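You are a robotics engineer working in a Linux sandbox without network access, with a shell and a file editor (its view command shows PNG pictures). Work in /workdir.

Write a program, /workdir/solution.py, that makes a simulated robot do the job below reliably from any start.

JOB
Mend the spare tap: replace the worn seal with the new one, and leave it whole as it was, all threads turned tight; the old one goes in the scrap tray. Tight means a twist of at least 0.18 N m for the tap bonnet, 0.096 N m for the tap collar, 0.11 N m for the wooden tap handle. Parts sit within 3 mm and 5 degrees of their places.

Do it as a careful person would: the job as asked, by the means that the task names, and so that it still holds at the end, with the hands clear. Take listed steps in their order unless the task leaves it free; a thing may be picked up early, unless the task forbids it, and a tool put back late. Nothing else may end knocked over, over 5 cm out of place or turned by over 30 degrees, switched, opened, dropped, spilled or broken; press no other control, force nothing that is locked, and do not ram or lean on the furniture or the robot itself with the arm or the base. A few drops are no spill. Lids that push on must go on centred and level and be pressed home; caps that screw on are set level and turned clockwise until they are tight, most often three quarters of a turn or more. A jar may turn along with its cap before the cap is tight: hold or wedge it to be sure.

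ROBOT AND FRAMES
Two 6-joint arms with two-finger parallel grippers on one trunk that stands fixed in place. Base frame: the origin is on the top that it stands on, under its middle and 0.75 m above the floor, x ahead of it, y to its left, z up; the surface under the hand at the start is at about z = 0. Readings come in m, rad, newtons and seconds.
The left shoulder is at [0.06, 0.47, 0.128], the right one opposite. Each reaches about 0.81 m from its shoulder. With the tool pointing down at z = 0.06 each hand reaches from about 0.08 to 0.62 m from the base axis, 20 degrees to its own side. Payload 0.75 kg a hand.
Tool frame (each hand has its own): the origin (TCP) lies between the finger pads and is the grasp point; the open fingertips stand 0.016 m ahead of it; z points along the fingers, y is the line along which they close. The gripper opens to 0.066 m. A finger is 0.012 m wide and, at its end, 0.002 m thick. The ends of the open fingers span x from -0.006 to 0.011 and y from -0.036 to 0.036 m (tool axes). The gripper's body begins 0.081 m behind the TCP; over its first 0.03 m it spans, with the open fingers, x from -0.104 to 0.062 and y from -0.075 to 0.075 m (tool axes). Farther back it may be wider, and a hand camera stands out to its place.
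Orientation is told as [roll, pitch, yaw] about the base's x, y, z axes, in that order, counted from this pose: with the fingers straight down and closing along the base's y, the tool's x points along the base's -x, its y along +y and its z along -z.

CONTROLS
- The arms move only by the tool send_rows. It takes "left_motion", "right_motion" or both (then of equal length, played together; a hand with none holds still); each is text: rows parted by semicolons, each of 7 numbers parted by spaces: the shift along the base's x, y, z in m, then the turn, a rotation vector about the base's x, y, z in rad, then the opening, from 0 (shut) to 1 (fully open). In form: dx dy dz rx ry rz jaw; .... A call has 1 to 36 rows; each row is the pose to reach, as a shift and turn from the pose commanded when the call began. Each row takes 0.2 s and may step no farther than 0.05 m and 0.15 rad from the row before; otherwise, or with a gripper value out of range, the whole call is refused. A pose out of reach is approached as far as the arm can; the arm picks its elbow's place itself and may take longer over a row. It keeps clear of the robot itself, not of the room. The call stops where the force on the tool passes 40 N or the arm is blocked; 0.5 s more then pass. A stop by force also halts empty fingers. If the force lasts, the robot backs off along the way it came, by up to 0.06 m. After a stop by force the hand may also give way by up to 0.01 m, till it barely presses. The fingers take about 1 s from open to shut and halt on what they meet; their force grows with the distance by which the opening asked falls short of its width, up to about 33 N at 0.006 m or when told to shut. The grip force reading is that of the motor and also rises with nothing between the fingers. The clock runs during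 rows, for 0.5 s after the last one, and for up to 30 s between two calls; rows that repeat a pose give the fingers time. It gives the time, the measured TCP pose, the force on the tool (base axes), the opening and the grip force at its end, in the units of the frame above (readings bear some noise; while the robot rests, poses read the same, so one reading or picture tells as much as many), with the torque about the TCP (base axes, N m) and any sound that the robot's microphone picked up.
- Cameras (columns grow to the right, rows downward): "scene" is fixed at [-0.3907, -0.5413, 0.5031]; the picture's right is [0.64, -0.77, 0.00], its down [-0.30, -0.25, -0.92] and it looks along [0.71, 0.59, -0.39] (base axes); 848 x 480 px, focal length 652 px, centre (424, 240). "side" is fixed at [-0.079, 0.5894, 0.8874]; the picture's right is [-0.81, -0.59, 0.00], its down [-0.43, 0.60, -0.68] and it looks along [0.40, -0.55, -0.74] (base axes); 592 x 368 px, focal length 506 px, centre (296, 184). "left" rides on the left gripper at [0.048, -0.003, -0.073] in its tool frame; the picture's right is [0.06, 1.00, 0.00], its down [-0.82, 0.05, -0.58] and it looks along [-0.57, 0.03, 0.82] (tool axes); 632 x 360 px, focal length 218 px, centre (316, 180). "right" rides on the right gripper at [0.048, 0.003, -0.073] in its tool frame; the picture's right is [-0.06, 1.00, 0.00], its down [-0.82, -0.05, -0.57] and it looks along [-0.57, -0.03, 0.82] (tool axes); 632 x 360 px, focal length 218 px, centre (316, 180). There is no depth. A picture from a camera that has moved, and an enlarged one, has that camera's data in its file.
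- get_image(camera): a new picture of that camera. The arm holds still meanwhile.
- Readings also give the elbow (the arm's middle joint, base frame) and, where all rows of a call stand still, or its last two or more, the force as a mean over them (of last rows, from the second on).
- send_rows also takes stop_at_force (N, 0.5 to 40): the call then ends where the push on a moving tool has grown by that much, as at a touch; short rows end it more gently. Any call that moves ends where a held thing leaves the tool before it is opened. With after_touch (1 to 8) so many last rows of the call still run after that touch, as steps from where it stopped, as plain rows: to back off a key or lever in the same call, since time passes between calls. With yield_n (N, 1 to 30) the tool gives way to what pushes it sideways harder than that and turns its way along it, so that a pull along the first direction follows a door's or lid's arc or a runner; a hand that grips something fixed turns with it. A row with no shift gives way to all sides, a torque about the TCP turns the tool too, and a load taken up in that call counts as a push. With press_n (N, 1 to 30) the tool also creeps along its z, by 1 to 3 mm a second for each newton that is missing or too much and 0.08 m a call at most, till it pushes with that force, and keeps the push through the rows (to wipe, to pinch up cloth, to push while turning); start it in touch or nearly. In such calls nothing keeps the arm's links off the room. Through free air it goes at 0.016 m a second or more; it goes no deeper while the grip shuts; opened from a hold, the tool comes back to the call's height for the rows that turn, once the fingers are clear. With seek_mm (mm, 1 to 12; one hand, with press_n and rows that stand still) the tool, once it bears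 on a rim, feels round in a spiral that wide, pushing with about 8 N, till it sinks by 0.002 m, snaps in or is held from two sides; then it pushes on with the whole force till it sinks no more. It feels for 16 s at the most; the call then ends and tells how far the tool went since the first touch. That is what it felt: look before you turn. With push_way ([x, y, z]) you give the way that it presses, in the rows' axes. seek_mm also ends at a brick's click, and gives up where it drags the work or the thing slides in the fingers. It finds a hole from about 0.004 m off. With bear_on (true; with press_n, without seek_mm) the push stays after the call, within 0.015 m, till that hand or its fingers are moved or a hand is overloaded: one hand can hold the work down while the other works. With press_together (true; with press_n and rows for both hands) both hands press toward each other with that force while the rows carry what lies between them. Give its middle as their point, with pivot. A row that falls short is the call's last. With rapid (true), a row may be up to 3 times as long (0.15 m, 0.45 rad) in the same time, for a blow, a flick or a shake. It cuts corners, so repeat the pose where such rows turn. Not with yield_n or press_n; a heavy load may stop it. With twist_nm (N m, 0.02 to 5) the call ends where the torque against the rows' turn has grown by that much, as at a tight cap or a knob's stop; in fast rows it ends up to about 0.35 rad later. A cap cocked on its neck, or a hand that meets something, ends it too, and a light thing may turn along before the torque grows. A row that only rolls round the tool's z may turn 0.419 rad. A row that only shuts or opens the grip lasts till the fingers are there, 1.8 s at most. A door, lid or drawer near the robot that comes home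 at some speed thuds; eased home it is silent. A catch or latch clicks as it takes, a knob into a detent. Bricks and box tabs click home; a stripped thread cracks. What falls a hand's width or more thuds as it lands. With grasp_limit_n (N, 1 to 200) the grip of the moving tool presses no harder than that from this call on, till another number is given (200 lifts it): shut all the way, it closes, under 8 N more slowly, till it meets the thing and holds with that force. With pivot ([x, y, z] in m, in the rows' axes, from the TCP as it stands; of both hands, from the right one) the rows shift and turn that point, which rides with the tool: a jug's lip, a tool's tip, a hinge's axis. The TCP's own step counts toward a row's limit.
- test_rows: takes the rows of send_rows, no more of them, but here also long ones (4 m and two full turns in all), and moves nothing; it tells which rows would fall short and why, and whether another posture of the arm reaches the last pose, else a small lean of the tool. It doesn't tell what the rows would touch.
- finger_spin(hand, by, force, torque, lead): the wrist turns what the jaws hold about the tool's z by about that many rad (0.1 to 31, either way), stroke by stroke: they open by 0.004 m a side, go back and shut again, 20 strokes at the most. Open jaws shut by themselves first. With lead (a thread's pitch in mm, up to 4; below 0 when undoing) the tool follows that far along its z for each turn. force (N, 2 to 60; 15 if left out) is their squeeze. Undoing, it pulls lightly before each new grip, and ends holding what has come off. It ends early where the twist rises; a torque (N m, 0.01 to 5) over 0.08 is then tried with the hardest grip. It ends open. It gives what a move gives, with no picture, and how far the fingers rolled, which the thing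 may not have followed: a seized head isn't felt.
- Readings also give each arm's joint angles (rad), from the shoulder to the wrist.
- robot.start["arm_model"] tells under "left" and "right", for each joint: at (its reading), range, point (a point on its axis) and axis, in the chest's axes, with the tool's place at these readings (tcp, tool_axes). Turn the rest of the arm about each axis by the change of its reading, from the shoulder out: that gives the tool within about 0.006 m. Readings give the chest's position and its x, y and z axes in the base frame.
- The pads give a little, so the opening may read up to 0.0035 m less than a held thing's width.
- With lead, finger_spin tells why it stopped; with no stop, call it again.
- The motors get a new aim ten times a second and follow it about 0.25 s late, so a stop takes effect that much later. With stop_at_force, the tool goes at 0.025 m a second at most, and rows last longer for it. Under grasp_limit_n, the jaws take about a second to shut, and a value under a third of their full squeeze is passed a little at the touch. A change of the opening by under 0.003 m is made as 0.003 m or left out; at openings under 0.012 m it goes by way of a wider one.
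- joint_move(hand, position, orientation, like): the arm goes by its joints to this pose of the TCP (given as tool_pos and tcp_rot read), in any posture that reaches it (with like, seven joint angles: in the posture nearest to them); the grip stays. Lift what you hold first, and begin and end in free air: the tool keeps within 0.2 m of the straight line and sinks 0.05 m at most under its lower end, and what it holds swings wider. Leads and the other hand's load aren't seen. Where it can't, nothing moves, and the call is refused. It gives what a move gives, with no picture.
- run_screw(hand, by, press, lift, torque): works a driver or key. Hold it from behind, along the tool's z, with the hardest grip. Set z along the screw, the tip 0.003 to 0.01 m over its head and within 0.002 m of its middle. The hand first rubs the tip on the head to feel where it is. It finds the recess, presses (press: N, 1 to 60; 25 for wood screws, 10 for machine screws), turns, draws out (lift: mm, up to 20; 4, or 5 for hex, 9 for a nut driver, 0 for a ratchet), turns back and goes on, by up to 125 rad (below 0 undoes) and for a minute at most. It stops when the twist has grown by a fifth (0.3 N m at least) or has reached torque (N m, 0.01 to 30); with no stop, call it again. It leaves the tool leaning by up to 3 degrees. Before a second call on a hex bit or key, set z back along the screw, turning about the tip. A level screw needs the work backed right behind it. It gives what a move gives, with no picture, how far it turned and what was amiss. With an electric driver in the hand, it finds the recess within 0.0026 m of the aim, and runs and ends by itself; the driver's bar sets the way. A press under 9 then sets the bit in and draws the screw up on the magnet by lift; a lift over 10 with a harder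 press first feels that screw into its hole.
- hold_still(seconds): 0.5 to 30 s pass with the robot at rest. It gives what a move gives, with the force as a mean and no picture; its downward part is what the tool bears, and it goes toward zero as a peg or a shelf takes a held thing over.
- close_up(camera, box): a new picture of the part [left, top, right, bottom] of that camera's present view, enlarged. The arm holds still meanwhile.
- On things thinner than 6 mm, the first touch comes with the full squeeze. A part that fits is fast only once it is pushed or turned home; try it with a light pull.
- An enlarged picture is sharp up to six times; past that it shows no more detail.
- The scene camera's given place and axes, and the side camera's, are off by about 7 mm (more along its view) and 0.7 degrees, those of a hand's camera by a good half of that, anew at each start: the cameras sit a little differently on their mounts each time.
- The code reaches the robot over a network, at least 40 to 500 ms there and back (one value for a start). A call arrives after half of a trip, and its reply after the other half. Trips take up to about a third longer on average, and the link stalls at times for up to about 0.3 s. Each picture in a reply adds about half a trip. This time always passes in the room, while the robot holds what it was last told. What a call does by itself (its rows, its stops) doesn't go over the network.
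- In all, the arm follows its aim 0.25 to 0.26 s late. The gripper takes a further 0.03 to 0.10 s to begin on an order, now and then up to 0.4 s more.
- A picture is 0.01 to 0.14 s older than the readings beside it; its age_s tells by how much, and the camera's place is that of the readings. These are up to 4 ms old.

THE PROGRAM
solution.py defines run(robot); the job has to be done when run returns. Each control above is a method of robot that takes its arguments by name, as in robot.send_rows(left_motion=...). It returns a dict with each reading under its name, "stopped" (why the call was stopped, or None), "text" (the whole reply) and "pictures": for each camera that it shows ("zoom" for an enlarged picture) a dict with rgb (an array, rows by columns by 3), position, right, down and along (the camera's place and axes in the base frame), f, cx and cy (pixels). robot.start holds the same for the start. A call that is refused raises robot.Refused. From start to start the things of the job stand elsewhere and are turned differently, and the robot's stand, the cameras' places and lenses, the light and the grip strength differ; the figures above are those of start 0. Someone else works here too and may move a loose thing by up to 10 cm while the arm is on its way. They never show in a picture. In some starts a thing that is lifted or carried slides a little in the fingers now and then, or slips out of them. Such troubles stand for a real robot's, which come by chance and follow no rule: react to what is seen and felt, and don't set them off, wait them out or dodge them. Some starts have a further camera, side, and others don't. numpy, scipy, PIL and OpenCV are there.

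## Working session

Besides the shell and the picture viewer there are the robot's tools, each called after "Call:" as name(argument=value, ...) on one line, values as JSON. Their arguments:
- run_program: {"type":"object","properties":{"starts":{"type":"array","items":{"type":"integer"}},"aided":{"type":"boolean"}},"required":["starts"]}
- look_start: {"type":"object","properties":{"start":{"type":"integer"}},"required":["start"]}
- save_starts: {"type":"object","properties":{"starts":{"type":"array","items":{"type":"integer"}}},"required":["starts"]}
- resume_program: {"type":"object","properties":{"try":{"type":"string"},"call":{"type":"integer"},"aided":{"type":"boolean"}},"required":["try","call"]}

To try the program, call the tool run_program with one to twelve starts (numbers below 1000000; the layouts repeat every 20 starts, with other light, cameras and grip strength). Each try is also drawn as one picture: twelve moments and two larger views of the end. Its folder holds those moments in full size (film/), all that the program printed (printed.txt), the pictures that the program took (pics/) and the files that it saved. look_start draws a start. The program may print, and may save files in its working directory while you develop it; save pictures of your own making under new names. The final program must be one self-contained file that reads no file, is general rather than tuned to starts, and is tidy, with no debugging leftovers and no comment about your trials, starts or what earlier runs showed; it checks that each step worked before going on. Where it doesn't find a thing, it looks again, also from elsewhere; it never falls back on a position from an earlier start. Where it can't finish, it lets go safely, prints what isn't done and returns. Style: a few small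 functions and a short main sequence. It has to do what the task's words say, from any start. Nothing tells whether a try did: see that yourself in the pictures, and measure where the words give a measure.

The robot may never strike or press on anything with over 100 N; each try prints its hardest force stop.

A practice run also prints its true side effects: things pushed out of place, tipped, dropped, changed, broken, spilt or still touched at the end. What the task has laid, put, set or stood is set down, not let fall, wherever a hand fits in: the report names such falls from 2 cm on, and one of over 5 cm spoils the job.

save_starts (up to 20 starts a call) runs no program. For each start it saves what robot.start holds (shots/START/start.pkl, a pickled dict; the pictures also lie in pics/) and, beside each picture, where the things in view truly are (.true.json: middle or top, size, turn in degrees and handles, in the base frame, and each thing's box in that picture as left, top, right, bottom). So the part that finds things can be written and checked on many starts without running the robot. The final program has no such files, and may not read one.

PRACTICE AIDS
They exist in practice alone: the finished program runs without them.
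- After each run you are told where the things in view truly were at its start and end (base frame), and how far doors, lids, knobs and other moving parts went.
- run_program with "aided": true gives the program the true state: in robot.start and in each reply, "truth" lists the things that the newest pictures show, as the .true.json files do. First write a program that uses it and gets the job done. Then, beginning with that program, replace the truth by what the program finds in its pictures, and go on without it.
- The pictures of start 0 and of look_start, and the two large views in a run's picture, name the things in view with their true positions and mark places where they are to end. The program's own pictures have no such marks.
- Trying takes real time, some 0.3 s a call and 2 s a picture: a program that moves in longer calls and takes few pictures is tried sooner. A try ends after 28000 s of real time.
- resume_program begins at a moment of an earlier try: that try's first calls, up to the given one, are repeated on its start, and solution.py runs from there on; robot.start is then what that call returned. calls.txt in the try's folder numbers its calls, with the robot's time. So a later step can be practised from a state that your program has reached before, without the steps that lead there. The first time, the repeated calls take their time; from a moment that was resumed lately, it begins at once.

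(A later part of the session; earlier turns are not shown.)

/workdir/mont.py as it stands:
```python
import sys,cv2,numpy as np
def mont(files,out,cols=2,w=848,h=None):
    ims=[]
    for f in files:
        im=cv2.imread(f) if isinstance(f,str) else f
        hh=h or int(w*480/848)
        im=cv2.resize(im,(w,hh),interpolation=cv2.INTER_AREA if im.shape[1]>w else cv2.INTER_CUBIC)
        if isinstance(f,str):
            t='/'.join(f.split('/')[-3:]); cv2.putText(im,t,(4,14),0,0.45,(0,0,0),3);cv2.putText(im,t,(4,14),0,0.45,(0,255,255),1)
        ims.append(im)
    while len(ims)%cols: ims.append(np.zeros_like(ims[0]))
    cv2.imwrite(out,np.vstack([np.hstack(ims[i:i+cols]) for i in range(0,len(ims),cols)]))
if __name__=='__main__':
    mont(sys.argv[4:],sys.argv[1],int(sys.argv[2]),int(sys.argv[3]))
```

```bash
cd /workdir; cat dev/vision.py; cat dev/job.py
```

```text
def outline(shape, eye):
    """Short pieces (middles and spans, m) of the edges that a turned shape shows to an eye, in the shape's own frame."""
    profile, rims, eye = np.array(shape[0], float), shape[1], eye * 1000
    toward, far = np.arctan2(eye[1], eye[0]), max(norm(eye[:2]), 1e-6)
    (r, z), (dr, dz) = profile[:-1].T, np.diff(profile, axis=0).T
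    grazing = np.arccos(np.clip((r + dr / (dz + 1e-9) * (eye[2] - z)) / far, -1, 1))
    grazing = np.r_[np.pi * (eye[2] < z[0]), grazing, np.pi * (eye[2] > profile[-1, 1])]
    lines = []
    for k, side in itertools.product(range(len(r)), (-1, 1)):
        if 0 < grazing[k + 1] < np.pi:
            radii, heights = np.linspace(profile[k], profile[k + 1], int(dz[k] / 1.5) + 2).T
            lines.append(radii[:, None] * heading(toward + side * grazing[k + 1]) + heights[:, None] * UP)
    arcs = [(*corner, *sorted(grazing[k:k + 2])) for k, corner in enumerate(profile) if tuple(corner) not in rims]
    for (radius, height, first, last), side in itertools.product(arcs + [(*rim, 0, np.pi) for rim in rims], (-1, 1)):
        angles = toward + side * np.linspace(first, last, int((last - first) * radius) + 1)
        lines.append(radius * heading(angles) + height * UP)
    points = np.concatenate([(line[1:] + line[:-1]) / 2 for line in lines])
    spans = np.concatenate([np.diff(line, axis=0) for line in lines])
    probes = points[:, None] + unit(eye - points)[:, None] * np.geomspace(0.7, 100, 24)[:, None]
    hidden = (norm(probes[..., :2]) < np.interp(probes[..., 2], profile[:, 1], profile[:, 0], 0, 0) - 0.1).any(1)
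    return points[~hidden] / 1000, spans[~hidden] / 1000


def edge_field(view, blur):
    """Direction of the colour edges as a doubled angle, weighted by how clear they are."""
    smooth = cv2.GaussianBlur(np.sqrt(view.rgb.astype(np.float32) + 10), (0, 0), blur)
    gx, gy = (cv2.Sobel(smooth, -1, k, 1 - k) * blur / 8 for k in (1, 0))
    field = np.dstack([(gx * gx - gy * gy).sum(2), (2 * gx * gy).sum(2)])
    size = np.sqrt(norm(field))[..., None] + 1e-6
    return (field / size / (size + 0.15)).astype(np.float32)


def sample(image, pixels):
    return cv2.remap(image, pixels.astype(np.float32), None, cv2.INTER_LINEAR)


def edge_match(view, field, shape, poses, axes):
    """How well a shape's outline lies on the edges, from 0 to 1, for poses given as place and small tilt."""
    middle = poses[:, :3].mean(0)
    points, spans = (v @ axes.T for v in outline(shape, (view.place - middle) @ axes))
    pixels = view.pixel(middle + points)
    u, v = (view.pixel(middle + points + spans) - pixels).T
    length = np.hypot(u, v) + 1e-9
    weight = view.shows(middle + points) / length
    found = sample(field, view.pixel(poses[:, None, :3] + points + np.cross(poses[:, None, 3:], points)))
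    return found.reshape(len(poses), -1) @ (np.c_[v * v - u * u, -2 * u * v] * weight[:, None]).ravel() / (weight @ length ** 2 + 1)


def fit(views, shape, guess, span, axes=np.eye(3), lean=0.0):
    """Place, axes and score of a shape that stands within span (x, y, z) of a guess and may lean a little."""
    span, random = np.array(span, float), np.random.default_rng(0)
    step = max(0.001, span.max() / 8)
    grid = np.meshgrid(*(np.arange(-n, n + 1) * step for n in np.ceil(span / step)), 0, 0, 0)
    poses = np.r_[guess, 0, 0, 0] + np.stack(grid, -1).reshape(-1, 6)
    for size in np.geomspace(step, 0.0001, 4):
        fields = [edge_field(view, max(0.9, 0.6 * size * view.scale(guess))) for view in views]
        jitter = np.r_[(span > 0) * size, lean * size / step, lean * size / step, 0] / 2
        for _ in range(3):
            scores = np.mean([edge_match(view, field, shape, poses, axes) for view, field in zip(views, fields)], 0)
            best = poses[np.argsort(-scores)[:12]]
            steps = random.normal(size=(300, 12)) @ (best - best[0]) / 3 + random.normal(size=(300, 6)) * jitter * random.random((300, 1))
            poses = np.r_[best[:1], best[0] + steps]
    return best[0, :3], rot(best[0, 3:]) @ axes, scores.max()


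@dataclass(eq=False)
class Part:
    name: str
    shape: tuple
    seat: float
    grasp: float
    width: float
    squeeze: float = 200
    thread: float = 0.0
    pitch: float = 0.0
    twist: float = 0.0


RING = [(11.25, 0), (11.25, 5.6), (10.95, 6)], [(10.95, 6), (4.6, 6)]
TAP = ([(10, 96), (10, 104), (10.8, 104), (10.8, 111), (10.3, 112), (3.75, 112), (3.75, 130), (4, 130), (4, 138),
        (3, 139.5), (3, 150.8), (2, 152)], [(10.3, 112), (2, 152)])
WORN = Part("worn seal", RING, 0.112, 0.002, 0.0225)
SEAL = Part("new seal", RING, 0.112, 0.002, 0.0225)
WASHER = Part("washer", RING, 0.118, 0.002, 0.0225)
BONNET = Part("bonnet", ([(16.7, 0), (16.7, 17), (15.8, 18), (16, 21), (15.3, 22)], [(15.3, 22), (4.75, 22)]),
              0.106, 0.004, 0.034, thread=0.0045, pitch=0.0015, twist=0.32)
COLLAR = Part("collar", ([(11.7, 0), (11.7, 11), (11.25, 12)], [(11.25, 12), (4.4, 12)]),
              0.134, 0.002, 0.024, thread=0.00375, pitch=0.00125, twist=0.18)
HANDLE = Part("handle", ([(9.6, 0), (9.6, 12), (10.05, 20), (11.6, 40), (13.4, 60), (14.5, 72), (15, 80), (13.8, 87), (7.9, 93)],
                         [(7.9, 93), (9.6, 12)]), 0.146, 0.024, 0.025, thread=0.0045, pitch=0.001, twist=0.2)
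FINGERTIPS = np.array([0.003, 0, 0.016])
STEM_TOP, TRAVEL, STROKE = 0.152, 0.205, 2.5


def stacked(parts):
    """The shape of the tap with these parts on it."""
    profile, rims = TAP
    for part in parts:
        own, own_rims = ([(r, z + 1000 * part.seat) for r, z in points] for points in part.shape)
        (_, low), (_, high) = own[0], own[-1]
        radii, heights = np.transpose(profile)
        below = [p for p in profile if p[1] < low] + [(np.interp(low - 0.01, heights, radii), low)]
        above = [p for p in profile if p[1] > high]
        profile = below + own + [(np.interp(high + 0.01, heights, radii), high)] * bool(above) + above
        rims = rims + own_rims
    return profile, rims


def enlarged(arm, shape, guess, span):
    radii, heights = np.transpose(shape[0]) / 1000
    return arm.look(guess + heights[:, None] * UP, radii.max() + span)


def sight(arm, shape, guess, span=0.004, depth=None, lean=0.0, earlier=()):
    """Where a shape stands near a guess, from an enlarged picture."""
    views = [enlarged(arm, shape, guess, span), *earlier]
    place, axes, score = fit(views, shape, guess, [span, span, span if depth is None else depth], lean=lean)
    if score < 0.3:
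        raise Trouble("lost sight")
    return place


class Bench:
    def __init__(self, robot):
        self.left, self.right = Arm(robot, "left"), Arm(robot, "right")
        self.stack = [WORN, WASHER, BONNET, COLLAR, HANDLE]
        self.tap, self.tray, self.places = None, None, {}


def level(arm):
    axes = arm.pose()[1]
    return upright(np.arctan2(-axes[0, 1], axes[1, 1]))


def grasp_place(part, foot, axes):
    return foot + part.grasp * UP - axes @ FINGERTIPS


def slide(arm, place, axes, step=0.004):
    """Go straight up or down in short corrected steps. False where something is in the way."""
    for _ in range(40):
        twist = arm.off(place, axes)
        if abs(twist[2]) < 0.001:
            return True
        twist[2] = np.clip(twist[2], -step, step)
        arm.nudge(twist, lean=0)
        if "left the tool" in arm.stopped:
            raise Trouble("slipped")
        state(arm, '   slide %s' % (arm.off(place, axes)[:3] * 1000).round(1))
        if np.sign(twist[2]) * arm.get("force")[2] < -18:
            return False
    return False


def travel(arm, place, axes):
    """Rise, swing round close to the shoulder, and reach out again."""
    now = arm.pose()[0]
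    arm.go(at(now, max(now[2], TRAVEL)), arm.pose()[1])
    if abs(arm.wrist()) > 1:
        arm.roll(0)
    if abs(arm.bearing(now) - arm.bearing(place)) > 0.3:
        for point in (now, place):
            arm.go(at(arm.shoulder + 0.25 * heading(arm.bearing(point)), TRAVEL), upright(arm.bearing(point)))
    arm.go(at(place, max(place[2], TRAVEL)), axes)
    arm.go(place, axes)


def centre(arm, part, foot, axes):
    """Bring the open fingers round a part, and return where it is."""
    for _ in range(4):
        arm.settle(grasp_place(part, foot, axes), axes, within=0.0009)
        foot = sight(arm, part.shape, foot, depth=0.002 if part.thread else 0)
        if norm(arm.off(grasp_place(part, foot, axes), axes)[:3] * [1, 1, 0.6]) < 0.0013:
            break
    return foot


def clasp(arm, part):
    arm.grip(0, grasp_limit_n=part.squeeze)
    arm.relax()
    state(arm, '  clasp')
    if arm.get("finger_gap") < 0.015:
        raise Trouble("missed")


def approach(arm, part, foot, axes, clear):
    """Look at a part from two sides, `clear` above the height for gripping it, and go down to it."""
    arm.grip(part.width + 0.02)
    short = 0.05 * heading(arm.bearing(foot)) * (part is HANDLE)
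    travel(arm, grasp_place(part, foot, axes) - short + clear * UP + 0.045 * axes[:, 1] * (not part.thread), axes)
    foot = sight(arm, part.shape, foot, 0.016, 0.008)
    aside = enlarged(arm, part.shape, foot, 0.004)
    arm.go(grasp_place(part, foot, axes) - short + clear * UP, axes)
    foot = sight(arm, part.shape, foot, 0.005, earlier=[aside])
    arm.settle(grasp_place(part, foot, axes) - short + clear * UP * (part is not HANDLE), axes, within=0.002)
    arm.go(grasp_place(part, foot, axes), axes)
    arm.grip(part.width + 0.01)
    return centre(arm, part, foot, axes)


def comes_away(arm):
    """Whether the held part follows a light pull."""
    height = arm.pose()[0][2]
    arm.send([np.zeros(6)] * 14, press_n=2, push_way=[0, 0, 1])
    state(arm, '  pull')
    return arm.pose()[0][2] > height + 0.004


def unscrew(arm, part, foot):
    rise = part.pitch * STROKE / np.pi
    for stroke in range(1, 12):
        arm.grip(part.width + 0.01)
        arm.roll(STROKE, about=FINGERTIPS[0])
        foot = centre(arm, part, foot, level(arm))
        clasp(arm, part)
        arm.roll(-STROKE, about=FINGERTIPS[0], wait=3, press_n=6)
        state(arm, '  turned')
        foot = foot + rise * UP
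        if stroke * rise > part.thread and comes_away(arm):
            return foot
    raise Trouble(f"the {part.name} does not come off")


def leaning(arm, place):
    """Tool axes that lean outward as far as the reach to a place asks for."""
    bearing = arm.bearing(place)
    for lean in np.arange(0, 0.75, 0.05):
        axes = rot(-lean * heading(bearing + np.pi / 2)) @ upright(bearing)
        if norm(place - 0.2 * axes[:, 2] - arm.shoulder) < 0.55:
            break
    return axes


def take_off(bench, arm, part):
    foot = bench.tap + part.seat * UP
    axes = upright(arm.bearing(foot)) if arm is bench.right else leaning(arm, at(foot, 0.18))
    foot = approach(arm, part, foot, axes, 0.04 if part is HANDLE else STEM_TOP + 0.012 - part.seat - part.grasp)
    if arm is bench.right:
        bench.tap = foot - part.seat * UP if part.thread else at(foot, bench.tap[2])
    if part.thread:
        foot = unscrew(arm, part, foot)
        axes = level(arm)
    else:
        clasp(arm, part)
    rise = STEM_TOP + 0.006 - part.seat - (arm.pose()[0] - grasp_place(part, foot, axes))[2]
    slide(arm, arm.pose()[0] + max(rise, 0) * UP, axes)
    bench.stack.remove(part)


def in_hand(arm, part):
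    """The foot of the held part in the tool's frame."""
    place, axes = arm.pose()
    foot = sight(arm, part.shape, place + axes @ FINGERTIPS - part.grasp * UP, 0.005, lean=0.02 * (part is HANDLE))
    log('  in hand', (axes.T @ (foot - place) * 1000).round(1))
    return axes.T @ (foot - place)


def set_down(arm, part, foot):
    axes, held = upright(arm.bearing(foot)), in_hand(arm, part)
    travel(arm, foot + 0.02 * UP - axes @ held, axes)
    arm.settle(foot + 0.01 * UP - axes @ held, axes, within=0.002)
    arm.shift(-0.02 * UP, pace=0.002, stop_at_force=6)
    state(arm, '  set down')
    arm.grip(part.width + 0.02)
    foot = sight(arm, part.shape, arm.pose()[0] + axes @ held)
    arm.shift(-0.04 * heading(arm.bearing(foot)) * (part is HANDLE) + 0.02 * UP)
    return foot


def park(bench, part):
    bench.places[part.name] = set_down(bench.right, part, bench.places[part.name])
    travel(bench.right, at(bench.right.shoulder + [0.22, 0, 0], TRAVEL), upright(0))


def scrap(bench):
    arm = bench.left
    axes = upright(arm.bearing(bench.tray))
    travel(arm, bench.tray + 0.04 * UP, axes)
    arm.settle(bench.tray + 0.03 * UP, axes, within=0.002)
    arm.shift(-0.02 * UP, pace=0.002, stop_at_force=6)
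    state(arm, '  in tray')
    arm.grip(0.04)
    arm.look()
    travel(arm, at(arm.shoulder + [0.22, 0, 0], 0.3), upright(0))


def fetch(bench, part):
    arm, foot = bench.right, bench.places[part.name]
    axes = upright(arm.bearing(foot))
    foot = approach(arm, part, foot, axes, 0.04)
    clasp(arm, part)
    slide(arm, grasp_place(part, foot + 0.014 * UP, axes), axes)


def lower_on(bench, part):
    arm = bench.right
    over = bench.tap + (STEM_TOP + 0.006) * UP
    travel(arm, grasp_place(part, over + 0.008 * UP, upright(arm.bearing(over))) - 0.025 * heading(arm.bearing(over)),
           upright(arm.bearing(over)))
    arm.roll(-STROKE)
    axes = level(arm)
    arm.settle(grasp_place(part, over, axes) - 0.022 * axes[:, 0], axes, within=0.002)
    tap = sight(arm, stacked(bench.stack), bench.tap, 0.012, 0)
    bench.tap = sight(arm, stacked(bench.stack), tap, 0.002, 0)
    held = in_hand(arm, part)
    arm.settle(bench.tap + (STEM_TOP + 0.008) * UP - axes @ held, axes, within=0.002)
    arm.settle(bench.tap + (STEM_TOP + 0.003) * UP - axes @ held, axes, within=0.0005)
    state(arm, '  over'); in_hand(arm, part); spy(arm.robot, 'over', at(bench.tap, .145), .04)
    ok = slide(arm, bench.tap + (part.seat + part.thread + 0.001) * UP - axes @ held, axes, 0.003)
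    log('  slid', ok); in_hand(arm, part); spy(arm.robot, 'down', at(bench.tap, .135), .04)
    if not ok:
        raise Trouble(f"the {part.name} does not go on")


def turn_in(arm, part, pace):
    """One clockwise stroke under a light push. True once the part resists with its full twist."""
    while arm.wrist() < STROKE - 0.1:
        arm.roll(min(arm.wrist() + 32 * pace, STROKE), pace=pace, about=FINGERTIPS[0], wait=3, press_n=5, twist_nm=0.1)
        state(arm, '  turned')
        twists = []
        while (twists or arm.stopped) and len(twists) < 14 and arm.wrist() < STROKE + 0.3:
            arm.send([np.r_[0, 0, 0, 0.025 * arm.aim]])
            twists.append(arm.get("torque")[2])
            state(arm, '  tighten')
            if len(twists) > 1 and np.mean(twists[-2:]) > part.twist:
                return True
    return False


def screw_on(bench, part):
    arm, foot = bench.right, bench.tap + (part.seat + part.thread) * UP
    rise = part.pitch * STROKE / np.pi
    for stroke in range(1, 10):
        if turn_in(arm, part, 0.3 if (stroke + 1) * rise < part.thread else 0.07):
            return
        if stroke == 1 and comes_away(arm):
            raise Trouble(f"the thread of the {part.name} does not take")
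        arm.grip(part.width + 0.01)
        arm.roll(-STROKE, about=FINGERTIPS[0])
        foot = centre(arm, part, foot - rise * UP, level(arm))
        clasp(arm, part)
    raise Trouble(f"the {part.name} does not get tight")


def put_on(bench, part):
    arm = bench.right
    lower_on(bench, part)
    if part.thread:
        screw_on(bench, part)
    arm.grip(part.width + 0.014)
    foot = sight(arm, part.shape, bench.tap + part.seat * UP, depth=0.004 if part.thread else 0)
    log('  seated', ((foot - bench.tap - part.seat * UP) * 1000).round(1))
    bench.stack.append(part)
    if part is HANDLE:
        arm.roll(0)
        arm.shift(-0.05 * heading(arm.bearing(foot)))


def survey(bench):
    for arm in (bench.left, bench.right):
        arm.go(at(arm.pose()[0], 0.33), upright(0))
        arm.go(at(arm.shoulder + [0.22, 0, 0], 0.33), upright(0))
    for arm in (bench.left, bench.right):
        calibrate(arm)
        arm.go(at(arm.shoulder + [0.22, 0, 0], 0.3), upright(0))
    T = bench.right.robot.T
    bench.tap, bench.tray = at(T['spare tap stand']['centre'], 0), np.array(T['tap scrap']['top'])
    bench.places = {"new seal": at(T['new seal']['centre'], .024), "washer": np.array([.26, -.5, 0]), "bonnet": np.array([.32, -.5, 0]),
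                    "collar": np.array([.38, -.5, 0]), "handle": np.array([.52, -.52, 0])}


def run(robot):
    bench = Bench(robot)
    try:
        survey(bench)
        for part in (HANDLE, COLLAR, BONNET, WASHER):
            take_off(bench, bench.right, part)
            park(bench, part)
        take_off(bench, bench.left, WORN)
        scrap(bench)
        for part in (SEAL, WASHER, BONNET, COLLAR, HANDLE):
            fetch(bench, part)
            put_on(bench, part)
    except Trouble as trouble:
        print("Not done:", trouble)
```

```bash
cd /workdir; cat dev/dbg.py dev/build.sh dev/lg.sh dev/steps dev/sv.py dev/off.py
```

```text
import pickle, time, base64, zlib, traceback
np.set_printoptions(precision=4, suppress=True, linewidth=200)
def log(*a):
    with open('log.txt','a') as f: print(*a,file=f)
_n=[0]; _step=['']; STATE=None; STOP=None
def keep(name,v,**kw):
    _n[0]+=1
    d={k:x for k,x in vars(v).items() if k in('f','centre','place','axes','tool','gap')}; d.update(kw)
    d['jpg']=cv2.imencode('.jpg',v.rgb[...,::-1],[1,95])[1]
    pickle.dump(d,open('v%03d_%s.pkl'%(_n[0],name),'wb')); return v
def truth(r):
    return {t['name']:t for t in r.get('truth',[])}
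def tl(robot,*names):
    return ' '.join('%s %s %s/%s'%(n.split()[-1] if 'seal' not in n else n.replace(' seal',''),(np.array(t.get('centre',t.get('top')))*1000).round().astype(int).tolist(),t['yaw'],t.get('tilt')) for n,t in robot.T.items() if any(n.endswith(k) for k in names))
def spy(robot,name,p,rad=0.06,cam='scene'):
    r=robot.close_up(camera=cam,box=View(robot.start['pictures'][cam]).box(np.array([p]),rad)); keep('spy_'+name,View(r['pictures']['zoom']))
    log('   spy v%03d'%_n[0],name,tl(robot,'stand',_step[0].split('_')[-1]))
def state(arm,tag):
    p,R=arm.pose()
    log(tag,'#%d'%arm.robot.n,'p',(p*1000).round(1),'tilt',np.degrees(R[:2,2]).round(1),'gap',arm.get('finger_gap'),'F',arm.get('force'),'T',arm.get('torque')[2],'q6',arm.get('joint angles')[6],'lead',(arm.lead*1000).round().astype(int),arm.stopped[:90])
def extra(r):
    return ' | '.join(l for l in r['text'].split('\n') if not l.startswith(('left','right','chest','clock')))
class Proxy:
    def __init__(s,robot,n=0): s._r,s.n,s.start,s.Refused=robot,n,robot.start,robot.Refused; s.T=truth(robot.start)
    def __getattr__(s,k):
        def f(**kw):
            s.n+=1; r=getattr(s._r,k)(**kw); s.T.update(truth(r))
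            with open('calls.pkl','ab') as f: pickle.dump((s.n,k,kw,{a:b for a,b in r.items() if a!='pictures'}),f)
            return r
        return f
PARTS={p.name:p for p in(WORN,SEAL,WASHER,BONNET,COLLAR,HANDLE)}
def _slim(p): return dict(p,rgb=np.zeros((*p['rgb'].shape[:2],0),np.uint8))
def _enc(v):
    if isinstance(v,Part): return ('PART',v.name)
    if isinstance(v,list): return [_enc(x) for x in v]
    if isinstance(v,dict): return {_enc(k):_enc(x) for k,x in v.items()}
    return v
def _dec(v):
    if isinstance(v,tuple) and len(v)==2 and isinstance(v[0],str) and v[0]=='PART': return PARTS[v[1]]
    if isinstance(v,list): return [_dec(x) for x in v]
    if isinstance(v,dict): return {_dec(k):_dec(x) for k,x in v.items()}
    return v
def checkpoint(k,name,bench):
    arms={}
    for arm in(bench.left,bench.right):
        d={a:_enc(v) for a,v in vars(arm).items() if a not in('robot','picture','reply')}
        d['picture']=_slim(arm.picture); d['reply']={a:v for a,v in arm.reply.items() if a not in('pictures','arm_model','truth','text')}; arms[arm.side]=d
    robot=bench.right.robot
    b={a:_enc(v) for a,v in vars(bench).items() if a not in('left','right','robot')}
    open('cp_%02d_%s_call%d.txt'%(k,name,robot.n),'w').write("STATE='%s'\n"%base64.b64encode(zlib.compress(pickle.dumps((k,arms,b,robot.n,{c:_slim(p) for c,p in robot.start['pictures'].items()},robot.T)))).decode())
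_k=[0,0,0]
def _wrap(name):
    f=globals()[name]
    def g(bench,*a,**kw):
        if _k[2]: return f(bench,*a,**kw)
        _k[0]+=1
        if _k[0]<_k[1]: return
        _step[0]=name+''.join('_'+x.name.split()[-1] for x in a if isinstance(x,Part))
        if _step[0]==STOP: raise SystemExit
        checkpoint(_k[0],_step[0],bench); robot=bench.right.robot
        log('==',_step[0],'call',robot.n,'t',max(bench.left.reply['clock'],bench.right.reply['clock']))
        _k[2]=1
        try: return f(bench,*a,**kw)
        finally:
            _k[2]=0; log('   truth',tl(robot,'stand',_step[0].split('_')[-1]))
    globals()[name]=g
for _s in STEPS: _wrap(_s)
_fit=fit
def fit(views,shape,guess,span,axes=np.eye(3),**kw):
    p,A,sc=_fit(views,shape,guess,span,axes,**kw)
    if len(views)<3:
        if len(views)>1: keep(_step[0],views[1],shape=shape,fit=p,fit_axes=A,guess=guess,score=sc)
        keep(_step[0],views[0],shape=shape,fit=p,fit_axes=A,guess=guess,score=sc)
        log('    fit v%03d'%_n[0],(p*1000).round(1),'d',((p-guess)*1000).round(1),'s %.2f'%sc,'tool',(views[0].tool[1].T@(p-views[0].tool[0])*1000).round(1),np.degrees(A[:2,2]).round(1) if kw.get('lean') else '')
    return p,A,sc
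_Bench=Bench
def Bench(robot):
    if not STATE: return _Bench(Proxy(robot))
    k,arms,b,n,cams,T=pickle.loads(zlib.decompress(base64.b64decode(STATE)))
    robot=Proxy(robot,n); robot.start=dict(robot.start,pictures=cams); robot.T=T; _k[1]=k
    bench=_Bench.__new__(_Bench); vars(bench).update(_dec(b))
    for side,d in arms.items():
        arm=Arm.__new__(Arm); vars(arm).update(_dec(d)); arm.robot=robot; setattr(bench,side,arm)
    return bench
_run=run
def run(robot):
    try: _run(robot)
    except SystemExit: print('stopped')
    except Exception: log(traceback.format_exc()); print(traceback.format_exc()[-400:])
#!/bin/bash
# build.sh [checkpoint file or -] [stop step]
cd /workdir; (cat dev/core.py dev/vision.py dev/job.py; echo "STEPS=$(cat dev/steps)"; cat dev/dbg.py; [ -f "$1" ] && cat $1; [ -n "$2" ] && echo "STOP='$2'") > solution.py; python3 -c "import solution"
#!/bin/bash
cat "$@" | sed -E "s/np.float64//g; s/array//g; s/stopped in row ([0-9]*) \((right|left) hand\): /STOP\1 /; s/['()]//g; s/, /,/g; s/\[ +/[/g; s/ +\]/]/g; s/\. / /g; s/\.\]/]/g" | tr -s ' ' | cut -c1-${W:-200}
['survey','take_off','park','scrap','fetch','put_on']
# sv.py cols width run n n n [run n n]  -> /tmp/m.jpg
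exec(open('/workdir/dev/off.py').read())
ims=[]
for a in sys.argv[3:]:
    if '_' in a: d=a
    else:
        lo,hi=(a.split('-')*2)[:2]
        for n in range(int(lo),int(hi)+1): ims+=[show(v) for v in lvs('/workdir/runs/%s/v%03d_*'%(d,n))]
mont(ims,'/tmp/m.jpg',int(sys.argv[1]),int(sys.argv[2]))
import glob,sys,json
for f in ('core','vision','job'): exec(open('/workdir/dev/%s.py'%f).read())
import pickle,time
np.set_printoptions(precision=4, suppress=True, linewidth=200)
sys.path.insert(0,'/workdir')
from mont import mont
log=print
def lv(f):
    v=View.__new__(View); vars(v).update(pickle.load(open(f,'rb'))); v.name=f
    if hasattr(v,'jpg'): v.rgb=cv2.imdecode(v.jpg,1)[...,::-1].copy()
    if not hasattr(v,'gap'): v.gap=.066
    return v
def lvs(p): return [lv(f) for f in sorted(glob.glob(p+'.pkl'))]
def draw(v,shape,p,axes=np.eye(3),im=None,col=(255,0,255),k=1):
    if im is None: im=cv2.resize(np.ascontiguousarray(v.rgb[...,::-1]),None,fx=k,fy=k,interpolation=cv2.INTER_CUBIC)
    pts,_=outline(shape,(v.place-p)@axes)
    pts=pts[v.shows(p+pts@axes.T)]
    for u in v.pixel(p+pts@axes.T): cv2.circle(im,tuple(int(round(x*16)) for x in np.clip((u+.5)*k-.5,-1e4,1e4)),16,col,-1,cv2.LINE_AA,4)
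    return im
def true0(s):
    T={}
    for f in glob.glob('/workdir/shots/%d/pics/*.true.json'%(s%20)):
        for t in json.load(open(f))['things']: T[t['name']]=t
    return T
def calls(d):
    out=[]
    with open(d+'/calls.pkl','rb') as f:
        while True:
            try: out.append(pickle.load(f))
            except EOFError: return out
def show(v):
    im=draw(v,v.shape,v.fit,v.fit_axes) if hasattr(v,'fit') else np.ascontiguousarray(v.rgb[...,::-1])
    t='/'.join(v.name.split('/')[-2:])[:-4]+(' %.2f'%v.score if hasattr(v,'score') else '')
    cv2.putText(im,t,(4,18),0,0.6,(0,0,0),4);cv2.putText(im,t,(4,18),0,0.6,(0,255,255),1);return im
```

```bash
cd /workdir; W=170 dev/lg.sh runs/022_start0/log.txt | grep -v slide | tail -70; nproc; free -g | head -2
```

```text
== fetch_handle call 753 t 844.5
 fit v001 [518.9 -519.9 -2] d [0.8 -0 -0.3] s 0.78 tool [-45.1 0.2 87.8] 
 fit v003 [518.5 -519.8 -1.8] d [-0.4 0.1 0.2] s 0.77 tool [-48.1 0.2 76.9] 
 fit v004 [518 -519.8 -1.5] d [-0.6 0 0.3] s 0.78 tool [3.8 -0 40.3] 
 clasp #772 p [521.6 -520.3 39] tilt [-0.3 -0.1] gap 0.0209 F [-0.3 0.8 0] T 0.01 q6 0.051 lead [0 1 -1] 
 truth stand [217,-88,76] -87.0/0 handle [518,-523,60] -41.0/0
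== put_on_handle call 777 t 867.6
 fit v005 [215.3 -86.4 -0.7] d [-0.2 0.1 0] s 0.78 tool [24.1 -2 198.8] 
 fit v006 [215.3 -86.4 -0.7] d [0 0 0] s 0.74 tool [24.2 -2 198.7] 
 fit v007 [199.5 -98.6 157.5] d [1.3 0.8 -0.2] s 0.76 tool [4.1 -0 40.5] [0 -0.1]
 in hand [4.5 -0.1 40.2]
 over #794 p [212.1 -88.9 194.3] tilt [0.2 0.3] gap 0.0209 F [0.5 0.9 -0.3] T 0.02 q6 -2.485 lead [3 -2 4] 
 fit v008 [215.6 -86.7 153.8] d [0.9 0.5 -0.5] s 0.73 tool [3.4 0.2 40.6] [0.3 -0.5]
 in hand [3.9 0.2 40.5]
 spy v009 over stand [217,-88,76] -87.0/0 handle [217,-89,201] 179.0/1
 slid True
 fit v010 [215.9 -86.2 149.5] d [1.4 0.9 -0.6] s 0.77 tool [4.2 0.1 40.6] [0.1 -0.2]
 in hand [4.7 -0.1 40.6]
 spy v011 down stand [217,-88,76] -87.0/0 handle [217,-88,197] 179.0/0
 turned #801 p [216 -90.3 188.2] tilt [0.9 0.7] gap 0.0209 F [0.6 -1.5 2.2] T 0.03 q6 2.484 lead [-1 -12 6] 
 pull #802 p [216 -90.3 188.2] tilt [0.9 0.4] gap 0.0209 F [0.4 0.3 -6.7] T -0.02 q6 2.487 lead [0 5 -2] 
 fit v012 [216 -86.4 148.6] d [0.6 -0.1 -0.5] s 0.76 tool [3.2 1.3 40.6] 
 clasp #811 p [212.7 -88.1 189.3] tilt [0.1 -0] gap 0.0209 F [1.3 2.9 -0.3] T 0.02 q6 -2.482 lead [0 0 0] 
 turned #812 p [216 -90 186.3] tilt [1.2 1.5] gap 0.0205 F [-1.7 -3.5 5.1] T 0.03 q6 2.492 lead [-1 -12 6] 
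 fit v013 [215.9 -86.4 148] d [-0.1 0 0.2] s 0.78 tool [2.4 0 40.1] 
 clasp #821 p [213 -87.9 188.1] tilt [0.3 0.6] gap 0.0209 F [1 3.4 -0.2] T 0.01 q6 -2.491 lead [0 0 0] 
 turned #822 p [215.7 -89.2 185.7] tilt [1.6 2.3] gap 0.0209 F [0.3 1.7 8.4] T 0.02 q6 2.494 lead [0 -12 6] 
 fit v014 [216.4 -86.5 147.1] d [0.5 -0.1 -0.1] s 0.78 tool [2.6 0.4 41.2] 
 clasp #835 p [213.1 -88 188.2] tilt [0.2 0.4] gap 0.0213 F [0.6 1.1 -0.1] T 0.0 q6 -2.492 lead [0 0 0] 
 turned #836 p [216 -89.7 184.9] tilt [1.1 1.8] gap 0.0205 F [-1.5 -3.3 7.3] T 0.07 q6 2.492 lead [-1 -12 6] 
 fit v015 [216 -86.6 146.5] d [-0.4 -0.1 0.2] s 0.77 tool [2 0.5 39.4] 
 clasp #843 p [213.1 -87.9 186.2] tilt [0.4 0.7] gap 0.0209 F [1.5 1.6 0.3] T -0.03 q6 -2.485 lead [0 0 0] 
 turned #844 p [215.2 -85 185] tilt [-0.3 3.1] gap 0.0205 F [-1.5 -3.3 5.1] T 0.05 q6 -0.274 lead [-2 -10 6] 
 turned #845 p [216.6 -88.6 183.5] tilt [1.3 2.9] gap 0.0209 F [-0.9 -1.2 10.6] T 0.03 q6 1.972 lead [1 -12 6] 
 turned #846 p [215.7 -89.1 183.2] tilt [1.5 2.4] gap 0.0205 F [0.7 0.6 1.1] T -0.18 q6 2.45 lead [0 0 0] STOP11 the torque grew by the amount asked; the commanded pose i
 tighten #847 p [215.7 -89.1 183.2] tilt [1.5 2.4] gap 0.0205 F [0.2 1.2 1.2] T 0.04 q6 2.45 lead [0 0 0] 
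 tighten #848 p [215.7 -89.2 183.2] tilt [1.5 2.5] gap 0.0205 F [0.6 0.7 1.4] T 0.13 q6 2.457 lead [0 0 0] 
 tighten #849 p [215.7 -89.2 183.2] tilt [1.6 2.5] gap 0.0205 F [0.2 -1.1 0.5] T 0.18 q6 2.487 lead [0 0 0] 
 tighten #850 p [215.6 -89.2 183.2] tilt [1.6 2.4] gap 0.0205 F [-0.1 -1.4 0.2] T 0.19 q6 2.512 lead [0 0 0] 
 tighten #851 p [215.6 -89.2 183.2] tilt [1.6 2.4] gap 0.0205 F [0.6 0.3 0.1] T 0.2 q6 2.534 lead [0 0 0] 
 tighten #852 p [215.5 -89.2 183.2] tilt [1.7 2.4] gap 0.0205 F [-0.5 -0.8 -0.2] T 0.23 q6 2.557 lead [0 0 -1] 
 fit v016 [215.7 -86.2 145.7] d [0.3 0.2 0.4] s 0.83 tool [1.4 -0.8 37.9] 
 seated [0.3 0.2 0.4]
 truth stand [217,-88,76] -87.0/0 handle [217,-88,193] -176.0/0
2
               total        used        free      shared  buff/cache   available
Mem:               3           0           3           0           0           3
```

```bash
cd /workdir; dev/build.sh - ; ls runs/022_start0 | head -40
```

```text
calls.pkl
calls.txt
cp_20_fetch_handle_call753.txt
cp_21_put_on_handle_call777.txt
film
film.png
log.txt
pics
printed.txt
solution.py
v001_fetch_handle.pkl
v002_fetch_handle.pkl
v003_fetch_handle.pkl
v004_fetch_handle.pkl
v005_put_on_handle.pkl
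v006_put_on_handle.pkl
v007_put_on_handle.pkl
v008_put_on_handle.pkl
v009_spy_over.pkl
v010_put_on_handle.pkl
v011_spy_down.pkl
v012_put_on_handle.pkl
v013_put_on_handle.pkl
v014_put_on_handle.pkl
v015_put_on_handle.pkl
v016_put_on_handle.pkl
```

Call:
run_program(starts=[14,19,4,7,18,11], aided=true)

```text
start 14: the program ran to its end; ended at 421 s after 343 calls; force stops 0; side effects: tap stand is still touched; picture: runs/023_start14/film.png
truly, at the start (base frame, m): spare tap stand middle [0.325, -0.018, 0.076], turned -145.0 degrees; new seal middle [0.298, -0.221, 0.027], turned -76.0 degrees; tap bonnet middle [0.325, -0.018, 0.117], turned -145.0 degrees; tap collar middle [0.325, -0.018, 0.14], turned -145.0 degrees; wooden tap handle middle [0.325, -0.018, 0.193], turned -145.0 degrees; tap scrap top [0.306, 0.22, 0.004], turned -106.0 degrees; scrap tray middle [0.306, 0.22, 0.013], turned -106.0 degrees; seal board middle [0.298, -0.221, 0.017], turned -76.0 degrees; spare tap leaflet middle [0.593, -0.049, 0.133], turned -82.0 degrees
truly, at the end (base frame, m): spare tap stand middle [0.325, -0.018, 0.076], turned -145.0 degrees; new seal middle [0.298, -0.221, 0.027], turned -76.0 degrees; friction washer middle [0.324, -0.018, 0.121], turned -149.0 degrees; tap bonnet middle [0.312, -0.498, 0.011], turned 65.0 degrees; tap collar middle [0.372, -0.498, 0.006], turned 65.0 degrees; wooden tap handle middle [0.512, -0.518, 0.047], turned -86.0 degrees; worn seal middle [0.325, -0.019, 0.115], turned -146.0 degrees; tap scrap top [0.306, 0.22, 0.004], turned -106.0 degrees; seal board middle [0.298, -0.221, 0.017], turned -76.0 degrees; spare tap leaflet middle [0.593, -0.049, 0.133], turned -82.0 degrees; scrap tray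 middle [0.306, 0.22, 0.013], turned -106.0 degrees
Not done: missed

start 19: the program ran to its end; ended at 320 s after 232 calls; force stops 0; side effects: none; picture: runs/023_start19/film.png
truly, at the start (base frame, m): spare tap stand middle [0.346, -0.071, 0.076], turned -36.0 degrees; new seal middle [0.293, -0.306, 0.027], turned -82.0 degrees; tap bonnet middle [0.346, -0.071, 0.117], turned -36.0 degrees; tap collar middle [0.346, -0.071, 0.14], turned -36.0 degrees; wooden tap handle middle [0.346, -0.071, 0.193], turned -36.0 degrees; tap scrap top [0.318, 0.133, 0.004], turned -100.0 degrees; scrap tray middle [0.318, 0.133, 0.013], turned -100.0 degrees; seal board middle [0.293, -0.306, 0.017], turned -82.0 degrees; spare tap leaflet middle [0.597, -0.063, 0.133], turned -84.0 degrees
truly, at the end (base frame, m): spare tap stand middle [0.346, -0.071, 0.076], turned -36.0 degrees; new seal middle [0.293, -0.306, 0.027], turned -82.0 degrees; tap bonnet middle [0.346, -0.071, 0.117], turned -36.0 degrees; tap collar middle [0.23, -0.369, 0.006], turned 173.0 degrees; wooden tap handle middle [0.514, -0.524, 0.047], turned 29.0 degrees; tap scrap top [0.318, 0.133, 0.004], turned -100.0 degrees; seal board middle [0.293, -0.306, 0.017], turned -82.0 degrees; roller board middle [0.25, -0.51, -0.295], turned -90.0 degrees
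Not done: lost sight

start 4: the program ran to its end; ended at 565 s after 372 calls; force stops 0; side effects: none; picture: runs/023_start4/film.png
truly, at the start (base frame, m): spare tap stand middle [0.167, -0.066, 0.076], turned -55.0 degrees; new seal middle [0.095, -0.314, 0.027], turned -102.0 degrees; tap bonnet middle [0.167, -0.066, 0.117], turned -55.0 degrees; tap collar middle [0.167, -0.066, 0.14], turned -55.0 degrees; wooden tap handle middle [0.167, -0.066, 0.193], turned -55.0 degrees; tap scrap top [0.131, 0.139, 0.004], turned -86.0 degrees; spare tap leaflet middle [0.393, -0.054, 0.133], turned -88.0 degrees; scrap tray middle [0.131, 0.139, 0.013], turned -86.0 degrees; seal board middle [0.095, -0.314, 0.017], turned -102.0 degrees
truly, at the end (base frame, m): spare tap stand middle [0.167, -0.066, 0.076], turned -55.0 degrees; new seal middle [0.095, -0.314, 0.027], turned -102.0 degrees; friction washer middle [0.253, -0.508, 0.003], turned -157.0 degrees; tap bonnet middle [0.317, -0.508, 0.011], turned 135.0 degrees; tap collar middle [0.376, -0.509, 0.006], turned 137.0 degrees; wooden tap handle middle [0.513, -0.531, 0.047], turned -18.0 degrees; worn seal middle [0.166, -0.067, 0.115], turned -55.0 degrees; tap scrap top [0.131, 0.139, 0.004], turned -86.0 degrees; spare tap leaflet middle [0.393, -0.054, 0.133], turned -88.0 degrees; scrap tray middle [0.131, 0.139, 0.013], turned -86.0 degrees; seal board middle [0.095, -0.314, 0.017], turned -102.0 degrees
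Not done: lost sight

start 7: the program ran to its end; ended at 960 s after 657 calls; force stops 0; side effects: none; picture: runs/023_start7/film.png
truly, at the start (base frame, m): spare tap stand middle [0.142, -0.001, 0.076], turned -90.0 degrees; new seal middle [0.134, -0.312, 0.027], turned -64.0 degrees; tap bonnet middle [0.142, -0.001, 0.117], turned -90.0 degrees; tap collar middle [0.142, -0.001, 0.14], turned -90.0 degrees; wooden tap handle middle [0.142, -0.001, 0.193], turned -90.0 degrees; tap scrap top [0.209, 0.236, 0.004], turned -99.0 degrees; spare tap leaflet middle [0.439, -0.124, 0.133], turned -101.0 degrees; scrap tray middle [0.209, 0.236, 0.013], turned -99.0 degrees; seal board middle [0.134, -0.312, 0.017], turned -64.0 degrees
truly, at the end (base frame, m): spare tap stand middle [0.142, -0.001, 0.076], turned -90.0 degrees; new seal middle [0.142, -0.001, 0.115], turned 94.0 degrees; tap bonnet middle [0.142, -0.001, 0.117], turned -34.0 degrees; tap collar middle [0.311, -0.564, 0.006], turned 98.0 degrees; wooden tap handle middle [0.515, -0.528, 0.047], turned -63.0 degrees; worn seal middle [0.209, 0.244, 0.007], turned -66.0 degrees; tap scrap top [0.209, 0.236, 0.004], turned -99.0 degrees; seal board middle [0.135, -0.311, 0.017], turned -64.0 degrees; spare tap leaflet middle [0.439, -0.124, 0.133], turned -101.0 degrees; scrap tray middle [0.209, 0.236, 0.013], turned -99.0 degrees
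Not done: lost sight

start 18: the program ran to its end; ended at 783 s after 707 calls; force stops 0; side effects: none; picture: runs/023_start18/film.png
truly, at the start (base frame, m): spare tap stand middle [0.244, -0.142, 0.076], turned -69.0 degrees; new seal middle [0.269, -0.36, 0.027], turned -86.0 degrees; tap bonnet middle [0.244, -0.142, 0.117], turned -69.0 degrees; tap collar middle [0.244, -0.142, 0.14], turned -69.0 degrees; wooden tap handle middle [0.244, -0.142, 0.193], turned -69.0 degrees; tap scrap top [0.347, 0.106, 0.004], turned -63.0 degrees; scrap tray middle [0.347, 0.106, 0.013], turned -63.0 degrees; seal board middle [0.269, -0.36, 0.017], turned -86.0 degrees; spare tap leaflet middle [0.591, -0.112, 0.133], turned -78.0 degrees
truly, at the end (base frame, m): spare tap stand middle [0.244, -0.142, 0.076], turned -69.0 degrees; new seal middle [0.243, -0.142, 0.115], turned 91.0 degrees; tap bonnet middle [0.244, -0.142, 0.117], turned 168.0 degrees; tap collar middle [0.379, -0.505, 0.006], turned 128.0 degrees; wooden tap handle middle [0.515, -0.522, 0.047], turned -20.0 degrees; worn seal middle [0.347, 0.119, 0.007], turned -52.0 degrees; tap scrap top [0.347, 0.106, 0.004], turned -63.0 degrees; seal board middle [0.269, -0.36, 0.017], turned -86.0 degrees; scrap tray middle [0.347, 0.106, 0.013], turned -63.0 degrees; spare tap leaflet middle [0.591, -0.112, 0.133], turned -78.0 degrees
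Not done: lost sight

start 11: the program ran to its end; ended at 470 s after 364 calls; force stops 0; side effects: none; picture: runs/023_start11/film.png
truly, at the start (base frame, m): spare tap stand middle [0.149, -0.143, 0.076], turned -93.0 degrees; new seal middle [0.161, -0.322, 0.027], turned -63.0 degrees; tap bonnet middle [0.149, -0.143, 0.117], turned -93.0 degrees; tap collar middle [0.149, -0.143, 0.14], turned -93.0 degrees; wooden tap handle middle [0.149, -0.143, 0.193], turned -93.0 degrees; tap scrap top [0.248, 0.179, 0.004], turned -106.0 degrees; seal board middle [0.161, -0.322, 0.017], turned -63.0 degrees; spare tap leaflet middle [0.492, -0.091, 0.133], turned -83.0 degrees; scrap tray middle [0.248, 0.179, 0.013], turned -106.0 degrees
truly, at the end (base frame, m): spare tap stand middle [0.149, -0.143, 0.076], turned -93.0 degrees; new seal middle [0.161, -0.322, 0.027], turned -63.0 degrees; friction washer middle [0.263, -0.496, 0.003], turned 166.0 degrees; tap bonnet middle [0.323, -0.495, 0.011], turned -6.0 degrees; tap collar middle [0.383, -0.493, 0.006], turned 103.0 degrees; wooden tap handle middle [0.522, -0.511, 0.047], turned -59.0 degrees; worn seal middle [0.149, -0.143, 0.115], turned -112.0 degrees; tap scrap top [0.248, 0.179, 0.004], turned -106.0 degrees; seal board middle [0.161, -0.322, 0.017], turned -63.0 degrees; spare tap leaflet middle [0.492, -0.091, 0.133], turned -83.0 degrees; scrap tray middle [0.248, 0.179, 0.013], turned -106.0 degrees
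Not done: lost sight
```

```bash
cd /workdir; for s in 14 19 4 7 18 11; do echo "#### $s"; W=150 dev/lg.sh runs/023_start$s/log.txt | grep -v "slide" | tail -12; done
```

```text
#### 14
== park_bonnet call 309 t 382.1
 fit v031 [332.8 -19.7 161.6] d [-1.5 0.2 -0.2] s 0.69 tool [2.1 -0.4 20.5] 
 in hand [1.7 -0.7 20.2]
 set down #318 p [322.7 -498.8 20.5] tilt [0.6 0.2] gap 0.0316 F [3.1 -0.3 2.5] T 0.01 q6 -0.035 lead [0 0 0] STOP9 the force on the tool changed by a
 fit v032 [320.6 -498.4 0.7] d [-0.3 1 0.3] s 0.66 tool [2.3 -0.1 20.2] 
 truth stand [325,-18,76] -145.0/0 bonnet [312,-498,11] 65.0/0
== take_off_washer call 324 t 402.6
 fit v033 [332.9 -19 121.2] d [-1.3 -0.3 2.2] s 0.54 tool [4.9 -43.6 48.2] 
 fit v035 [334 -18.8 118.9] d [1.1 0.2 -2.4] s 0.44 tool [3.8 1.9 64.8] 
 fit v036 [334 -18.8 118.9] d [0 -0.1 0] s 0.58 tool [3.1 -0.9 18.4] 
 clasp #343 p [336.1 -15.6 144.5] tilt [0.3 -0.2] gap 0.0074 F [0.6 2.2 -0.5] T 0.01 q6 -0.028 lead [0 0 0] 
 truth stand [325,-18,76] -145.0/0 washer [324,-18,121] -149.0/0
#### 19
 turned #210 p [347.1 -69.5 151.3] tilt [-0.1 0.5] gap 0.0219 F [-2.7 -2.6 8.5] T -0.03 q6 -2.482 lead [1 -8 6] 
 fit v021 [349.4 -68.8 134.3] d [-0.1 0.1 0.1] s 0.77 tool [2.5 0 17.6] 
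 clasp #218 p [349.7 -71 152] tilt [0.1 0.1] gap 0.0223 F [0.9 3.3 5.7] T -0.06 q6 2.475 lead [0 0 1] 
 turned #219 p [347.4 -69.4 152.2] tilt [0.2 0.5] gap 0.0219 F [0.6 1 9.5] T 0.01 q6 -2.484 lead [1 -6 5] 
 pull #220 p [346.7 -70.7 171.2] tilt [-0.1 0] gap 0.0219 F [-3.5 -4.6 -2.7] T 0.02 q6 -2.491 lead [0 2 -6] 
 truth stand [346,-71,76] -36.0/0 collar [346,-72,168] 15.0/0
== park_collar call 221 t 302.8
 fit v022 [348.8 -69.5 159.7] d [-1.2 -0 1.1] s 0.73 tool [2.3 0.3 17.3] 
 in hand [1.8 -0.3 16.9]
 set down #230 p [382.6 -498.4 15.4] tilt [0.6 -0.2] gap 0.0 F [1.1 0.4 4.5] T -0.02 q6 0.009 lead [0 0 0] STOP11 the force on the tool changed by as 
 fit v023 [376 -503 -7] d [-2.3 -4.3 -5.6] s 0.05 tool [3.7 -5 22.2] 
 truth stand [346,-71,76] -36.0/0 collar [230,-369,6] 173.0/0
#### 4
 fit v037 [162.9 -62.1 115.6] d [0.1 -0 0] s 0.53 tool [3.2 0.9 17.7] 
 clasp #338 p [163.4 -58.6 133.6] tilt [0.3 0.8] gap 0.0219 F [-1.3 -0.1 -0.2] T 0.04 q6 -0.033 lead [-1 1 0] 
 truth stand [167,-66,76] -55.0/0 washer [166,-67,162] -55.0/1
== park_washer call 351 t 530.8
 fit v038 [162.3 -62.2 156.8] d [-0.4 -0.5 0.4] s 0.79 tool [3.4 0.9 18] 
 in hand [3.6 0.2 17.6]
 set down #359 p [262.7 -502.8 17.5] tilt [-0 -0.3] gap 0.0211 F [0.2 0.2 0.7] T 0.01 q6 -0.014 lead [0 0 0] STOP9 the force on the tool changed by as
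 fit v039 [258.5 -501.7 0.4] d [0.1 1.2 0.6] s 0.75 tool [3.5 1.8 17.1] 
 truth stand [167,-66,76] -55.0/0 washer [253,-508,3] -157.0/0
== take_off_seal call 365 t 553.0
 fit v040 [151 -77.2 94.1] d [-11.9 -15.1 -15.1] s 0.22 tool [14.6 -59.9 83.3] 
 truth stand [167,-66,76] -55.0/0 new [95,-314,27] -102.0/0 worn [166,-67,115] -55.0/0
#### 7
 tighten #642 p [143 2.1 121.8] tilt [0.4 0.5] gap 0.0316 F [0.3 -0.9 0.6] T 0.22 q6 1.244 lead [0 0 0] 
 tighten #643 p [143 2 121.8] tilt [0.4 0.5] gap 0.0316 F [-1.2 -0.9 0.3] T 0.23 q6 1.267 lead [0 0 -1] 
 tighten #644 p [143 2 121.8] tilt [0.4 0.5] gap 0.0316 F [-0.2 -0.4 2] T 0.24 q6 1.286 lead [0 0 -1] 
 tighten #645 p [143 2 121.8] tilt [0.5 0.4] gap 0.0316 F [0 -0.8 0.7] T 0.29 q6 1.307 lead [0 0 -1] 
 tighten #646 p [143 1.9 121.7] tilt [0.4 0.4] gap 0.0316 F [0.3 2.6 6.2] T 0.35 q6 1.326 lead [0 1 -1] 
 tighten #647 p [143 1.9 121.8] tilt [0.5 0.5] gap 0.0316 F [0.3 -3.8 -0.6] T 0.43 q6 1.349 lead [0 1 -1] 
 fit v082 [140.2 1.6 102.3] d [-0.3 0.1 -0.1] s 0.54 tool [2.8 -0.3 19.7] 
 seated [-0.3 0.1 -0.1]
 truth stand [142,-1,76] -90.0/0 bonnet [142,-1,117] -34.0/0
== fetch_collar call 649 t 945.6
 fit v083 [392.2 -486.4 5.9] d [12.5 13.9 7.9] s 0.05 tool [-5.4 15.7 52.8] 
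 truth stand [142,-1,76] -90.0/0 collar [311,-564,6] 98.0/0
#### 18
 truth stand [244,-142,76] -69.0/0 bonnet [244,-142,117] 168.0/0
== fetch_collar call 670 t 746.9
 fit v086 [379.3 -499.2 3.7] d [0.2 0.1 0.5] s 0.79 tool [11.3 1.5 63.5] 
 fit v088 [379.1 -499.1 3.5] d [-0.2 0.1 -0.1] s 0.72 tool [2.2 -2.1 55.6] 
 fit v089 [379.1 -499.3 3.5] d [0 -0.2 -0] s 0.76 tool [3.7 -0 18] 
 clasp #690 p [381.6 -498.9 20.7] tilt [0.7 0.1] gap 0.022 F [-0.8 -0.5 0.9] T 0.03 q6 -0.033 lead [0 0 0] 
 truth stand [244,-142,76] -69.0/0 collar [376,-502,20] 137.0/1
== put_on_collar call 696 t 771.2
 fit v090 [246.8 -140.1 1.7] d [0.6 0 0] s 0.69 tool [28.6 -1.1 177] 
 fit v091 [246.7 -140.1 1.7] d [-0.1 0 0] s 0.71 tool [28.6 -1.1 176.9] 
 fit v092 [221.2 -154.5 156.1] d [-5 -5 -5] s 0.00 tool [-2.6 3.9 23] 
 truth stand [244,-142,76] -69.0/0 collar [379,-505,6] 128.0/0
#### 11
 fit v037 [151.3 -145.6 118.9] d [0.1 -0.1 0] s 0.52 tool [4 0 18.5] 
 clasp #329 p [152.3 -142.5 137.9] tilt [0.1 0.6] gap 0.0213 F [0.6 1.6 0.1] T 0.02 q6 0.026 lead [0 0 0] 
 truth stand [149,-143,76] -93.0/0 washer [149,-143,160] -112.0/1
== park_washer call 342 t 439.7
 fit v038 [150.7 -145.3 156.7] d [-0.8 0.1 -1.5] s 0.73 tool [3.5 0.5 19.3] 
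 in hand [3.1 0.8 19.5]
 set down #351 p [263.8 -501.1 18.6] tilt [1 -0] gap 0.0213 F [-0.9 0.2 1.1] T 0.01 q6 0.01 lead [0 0 0] STOP10 the force on the tool changed by as mu
 fit v039 [259.9 -499.9 -0.6] d [0.3 -0.1 0.8] s 0.71 tool [2.7 0.8 18.6] 
 truth stand [149,-143,76] -93.0/0 washer [263,-496,3] 166.0/0
== take_off_seal call 357 t 458.9
 fit v040 [148.3 -143.6 96.6] d [-3 1.9 -14.9] s 0.30 tool [48.1 -48.8 66] 
 truth stand [149,-143,76] -93.0/0 new [161,-322,27] -63.0/0 worn [149,-143,115] -112.0/0
```

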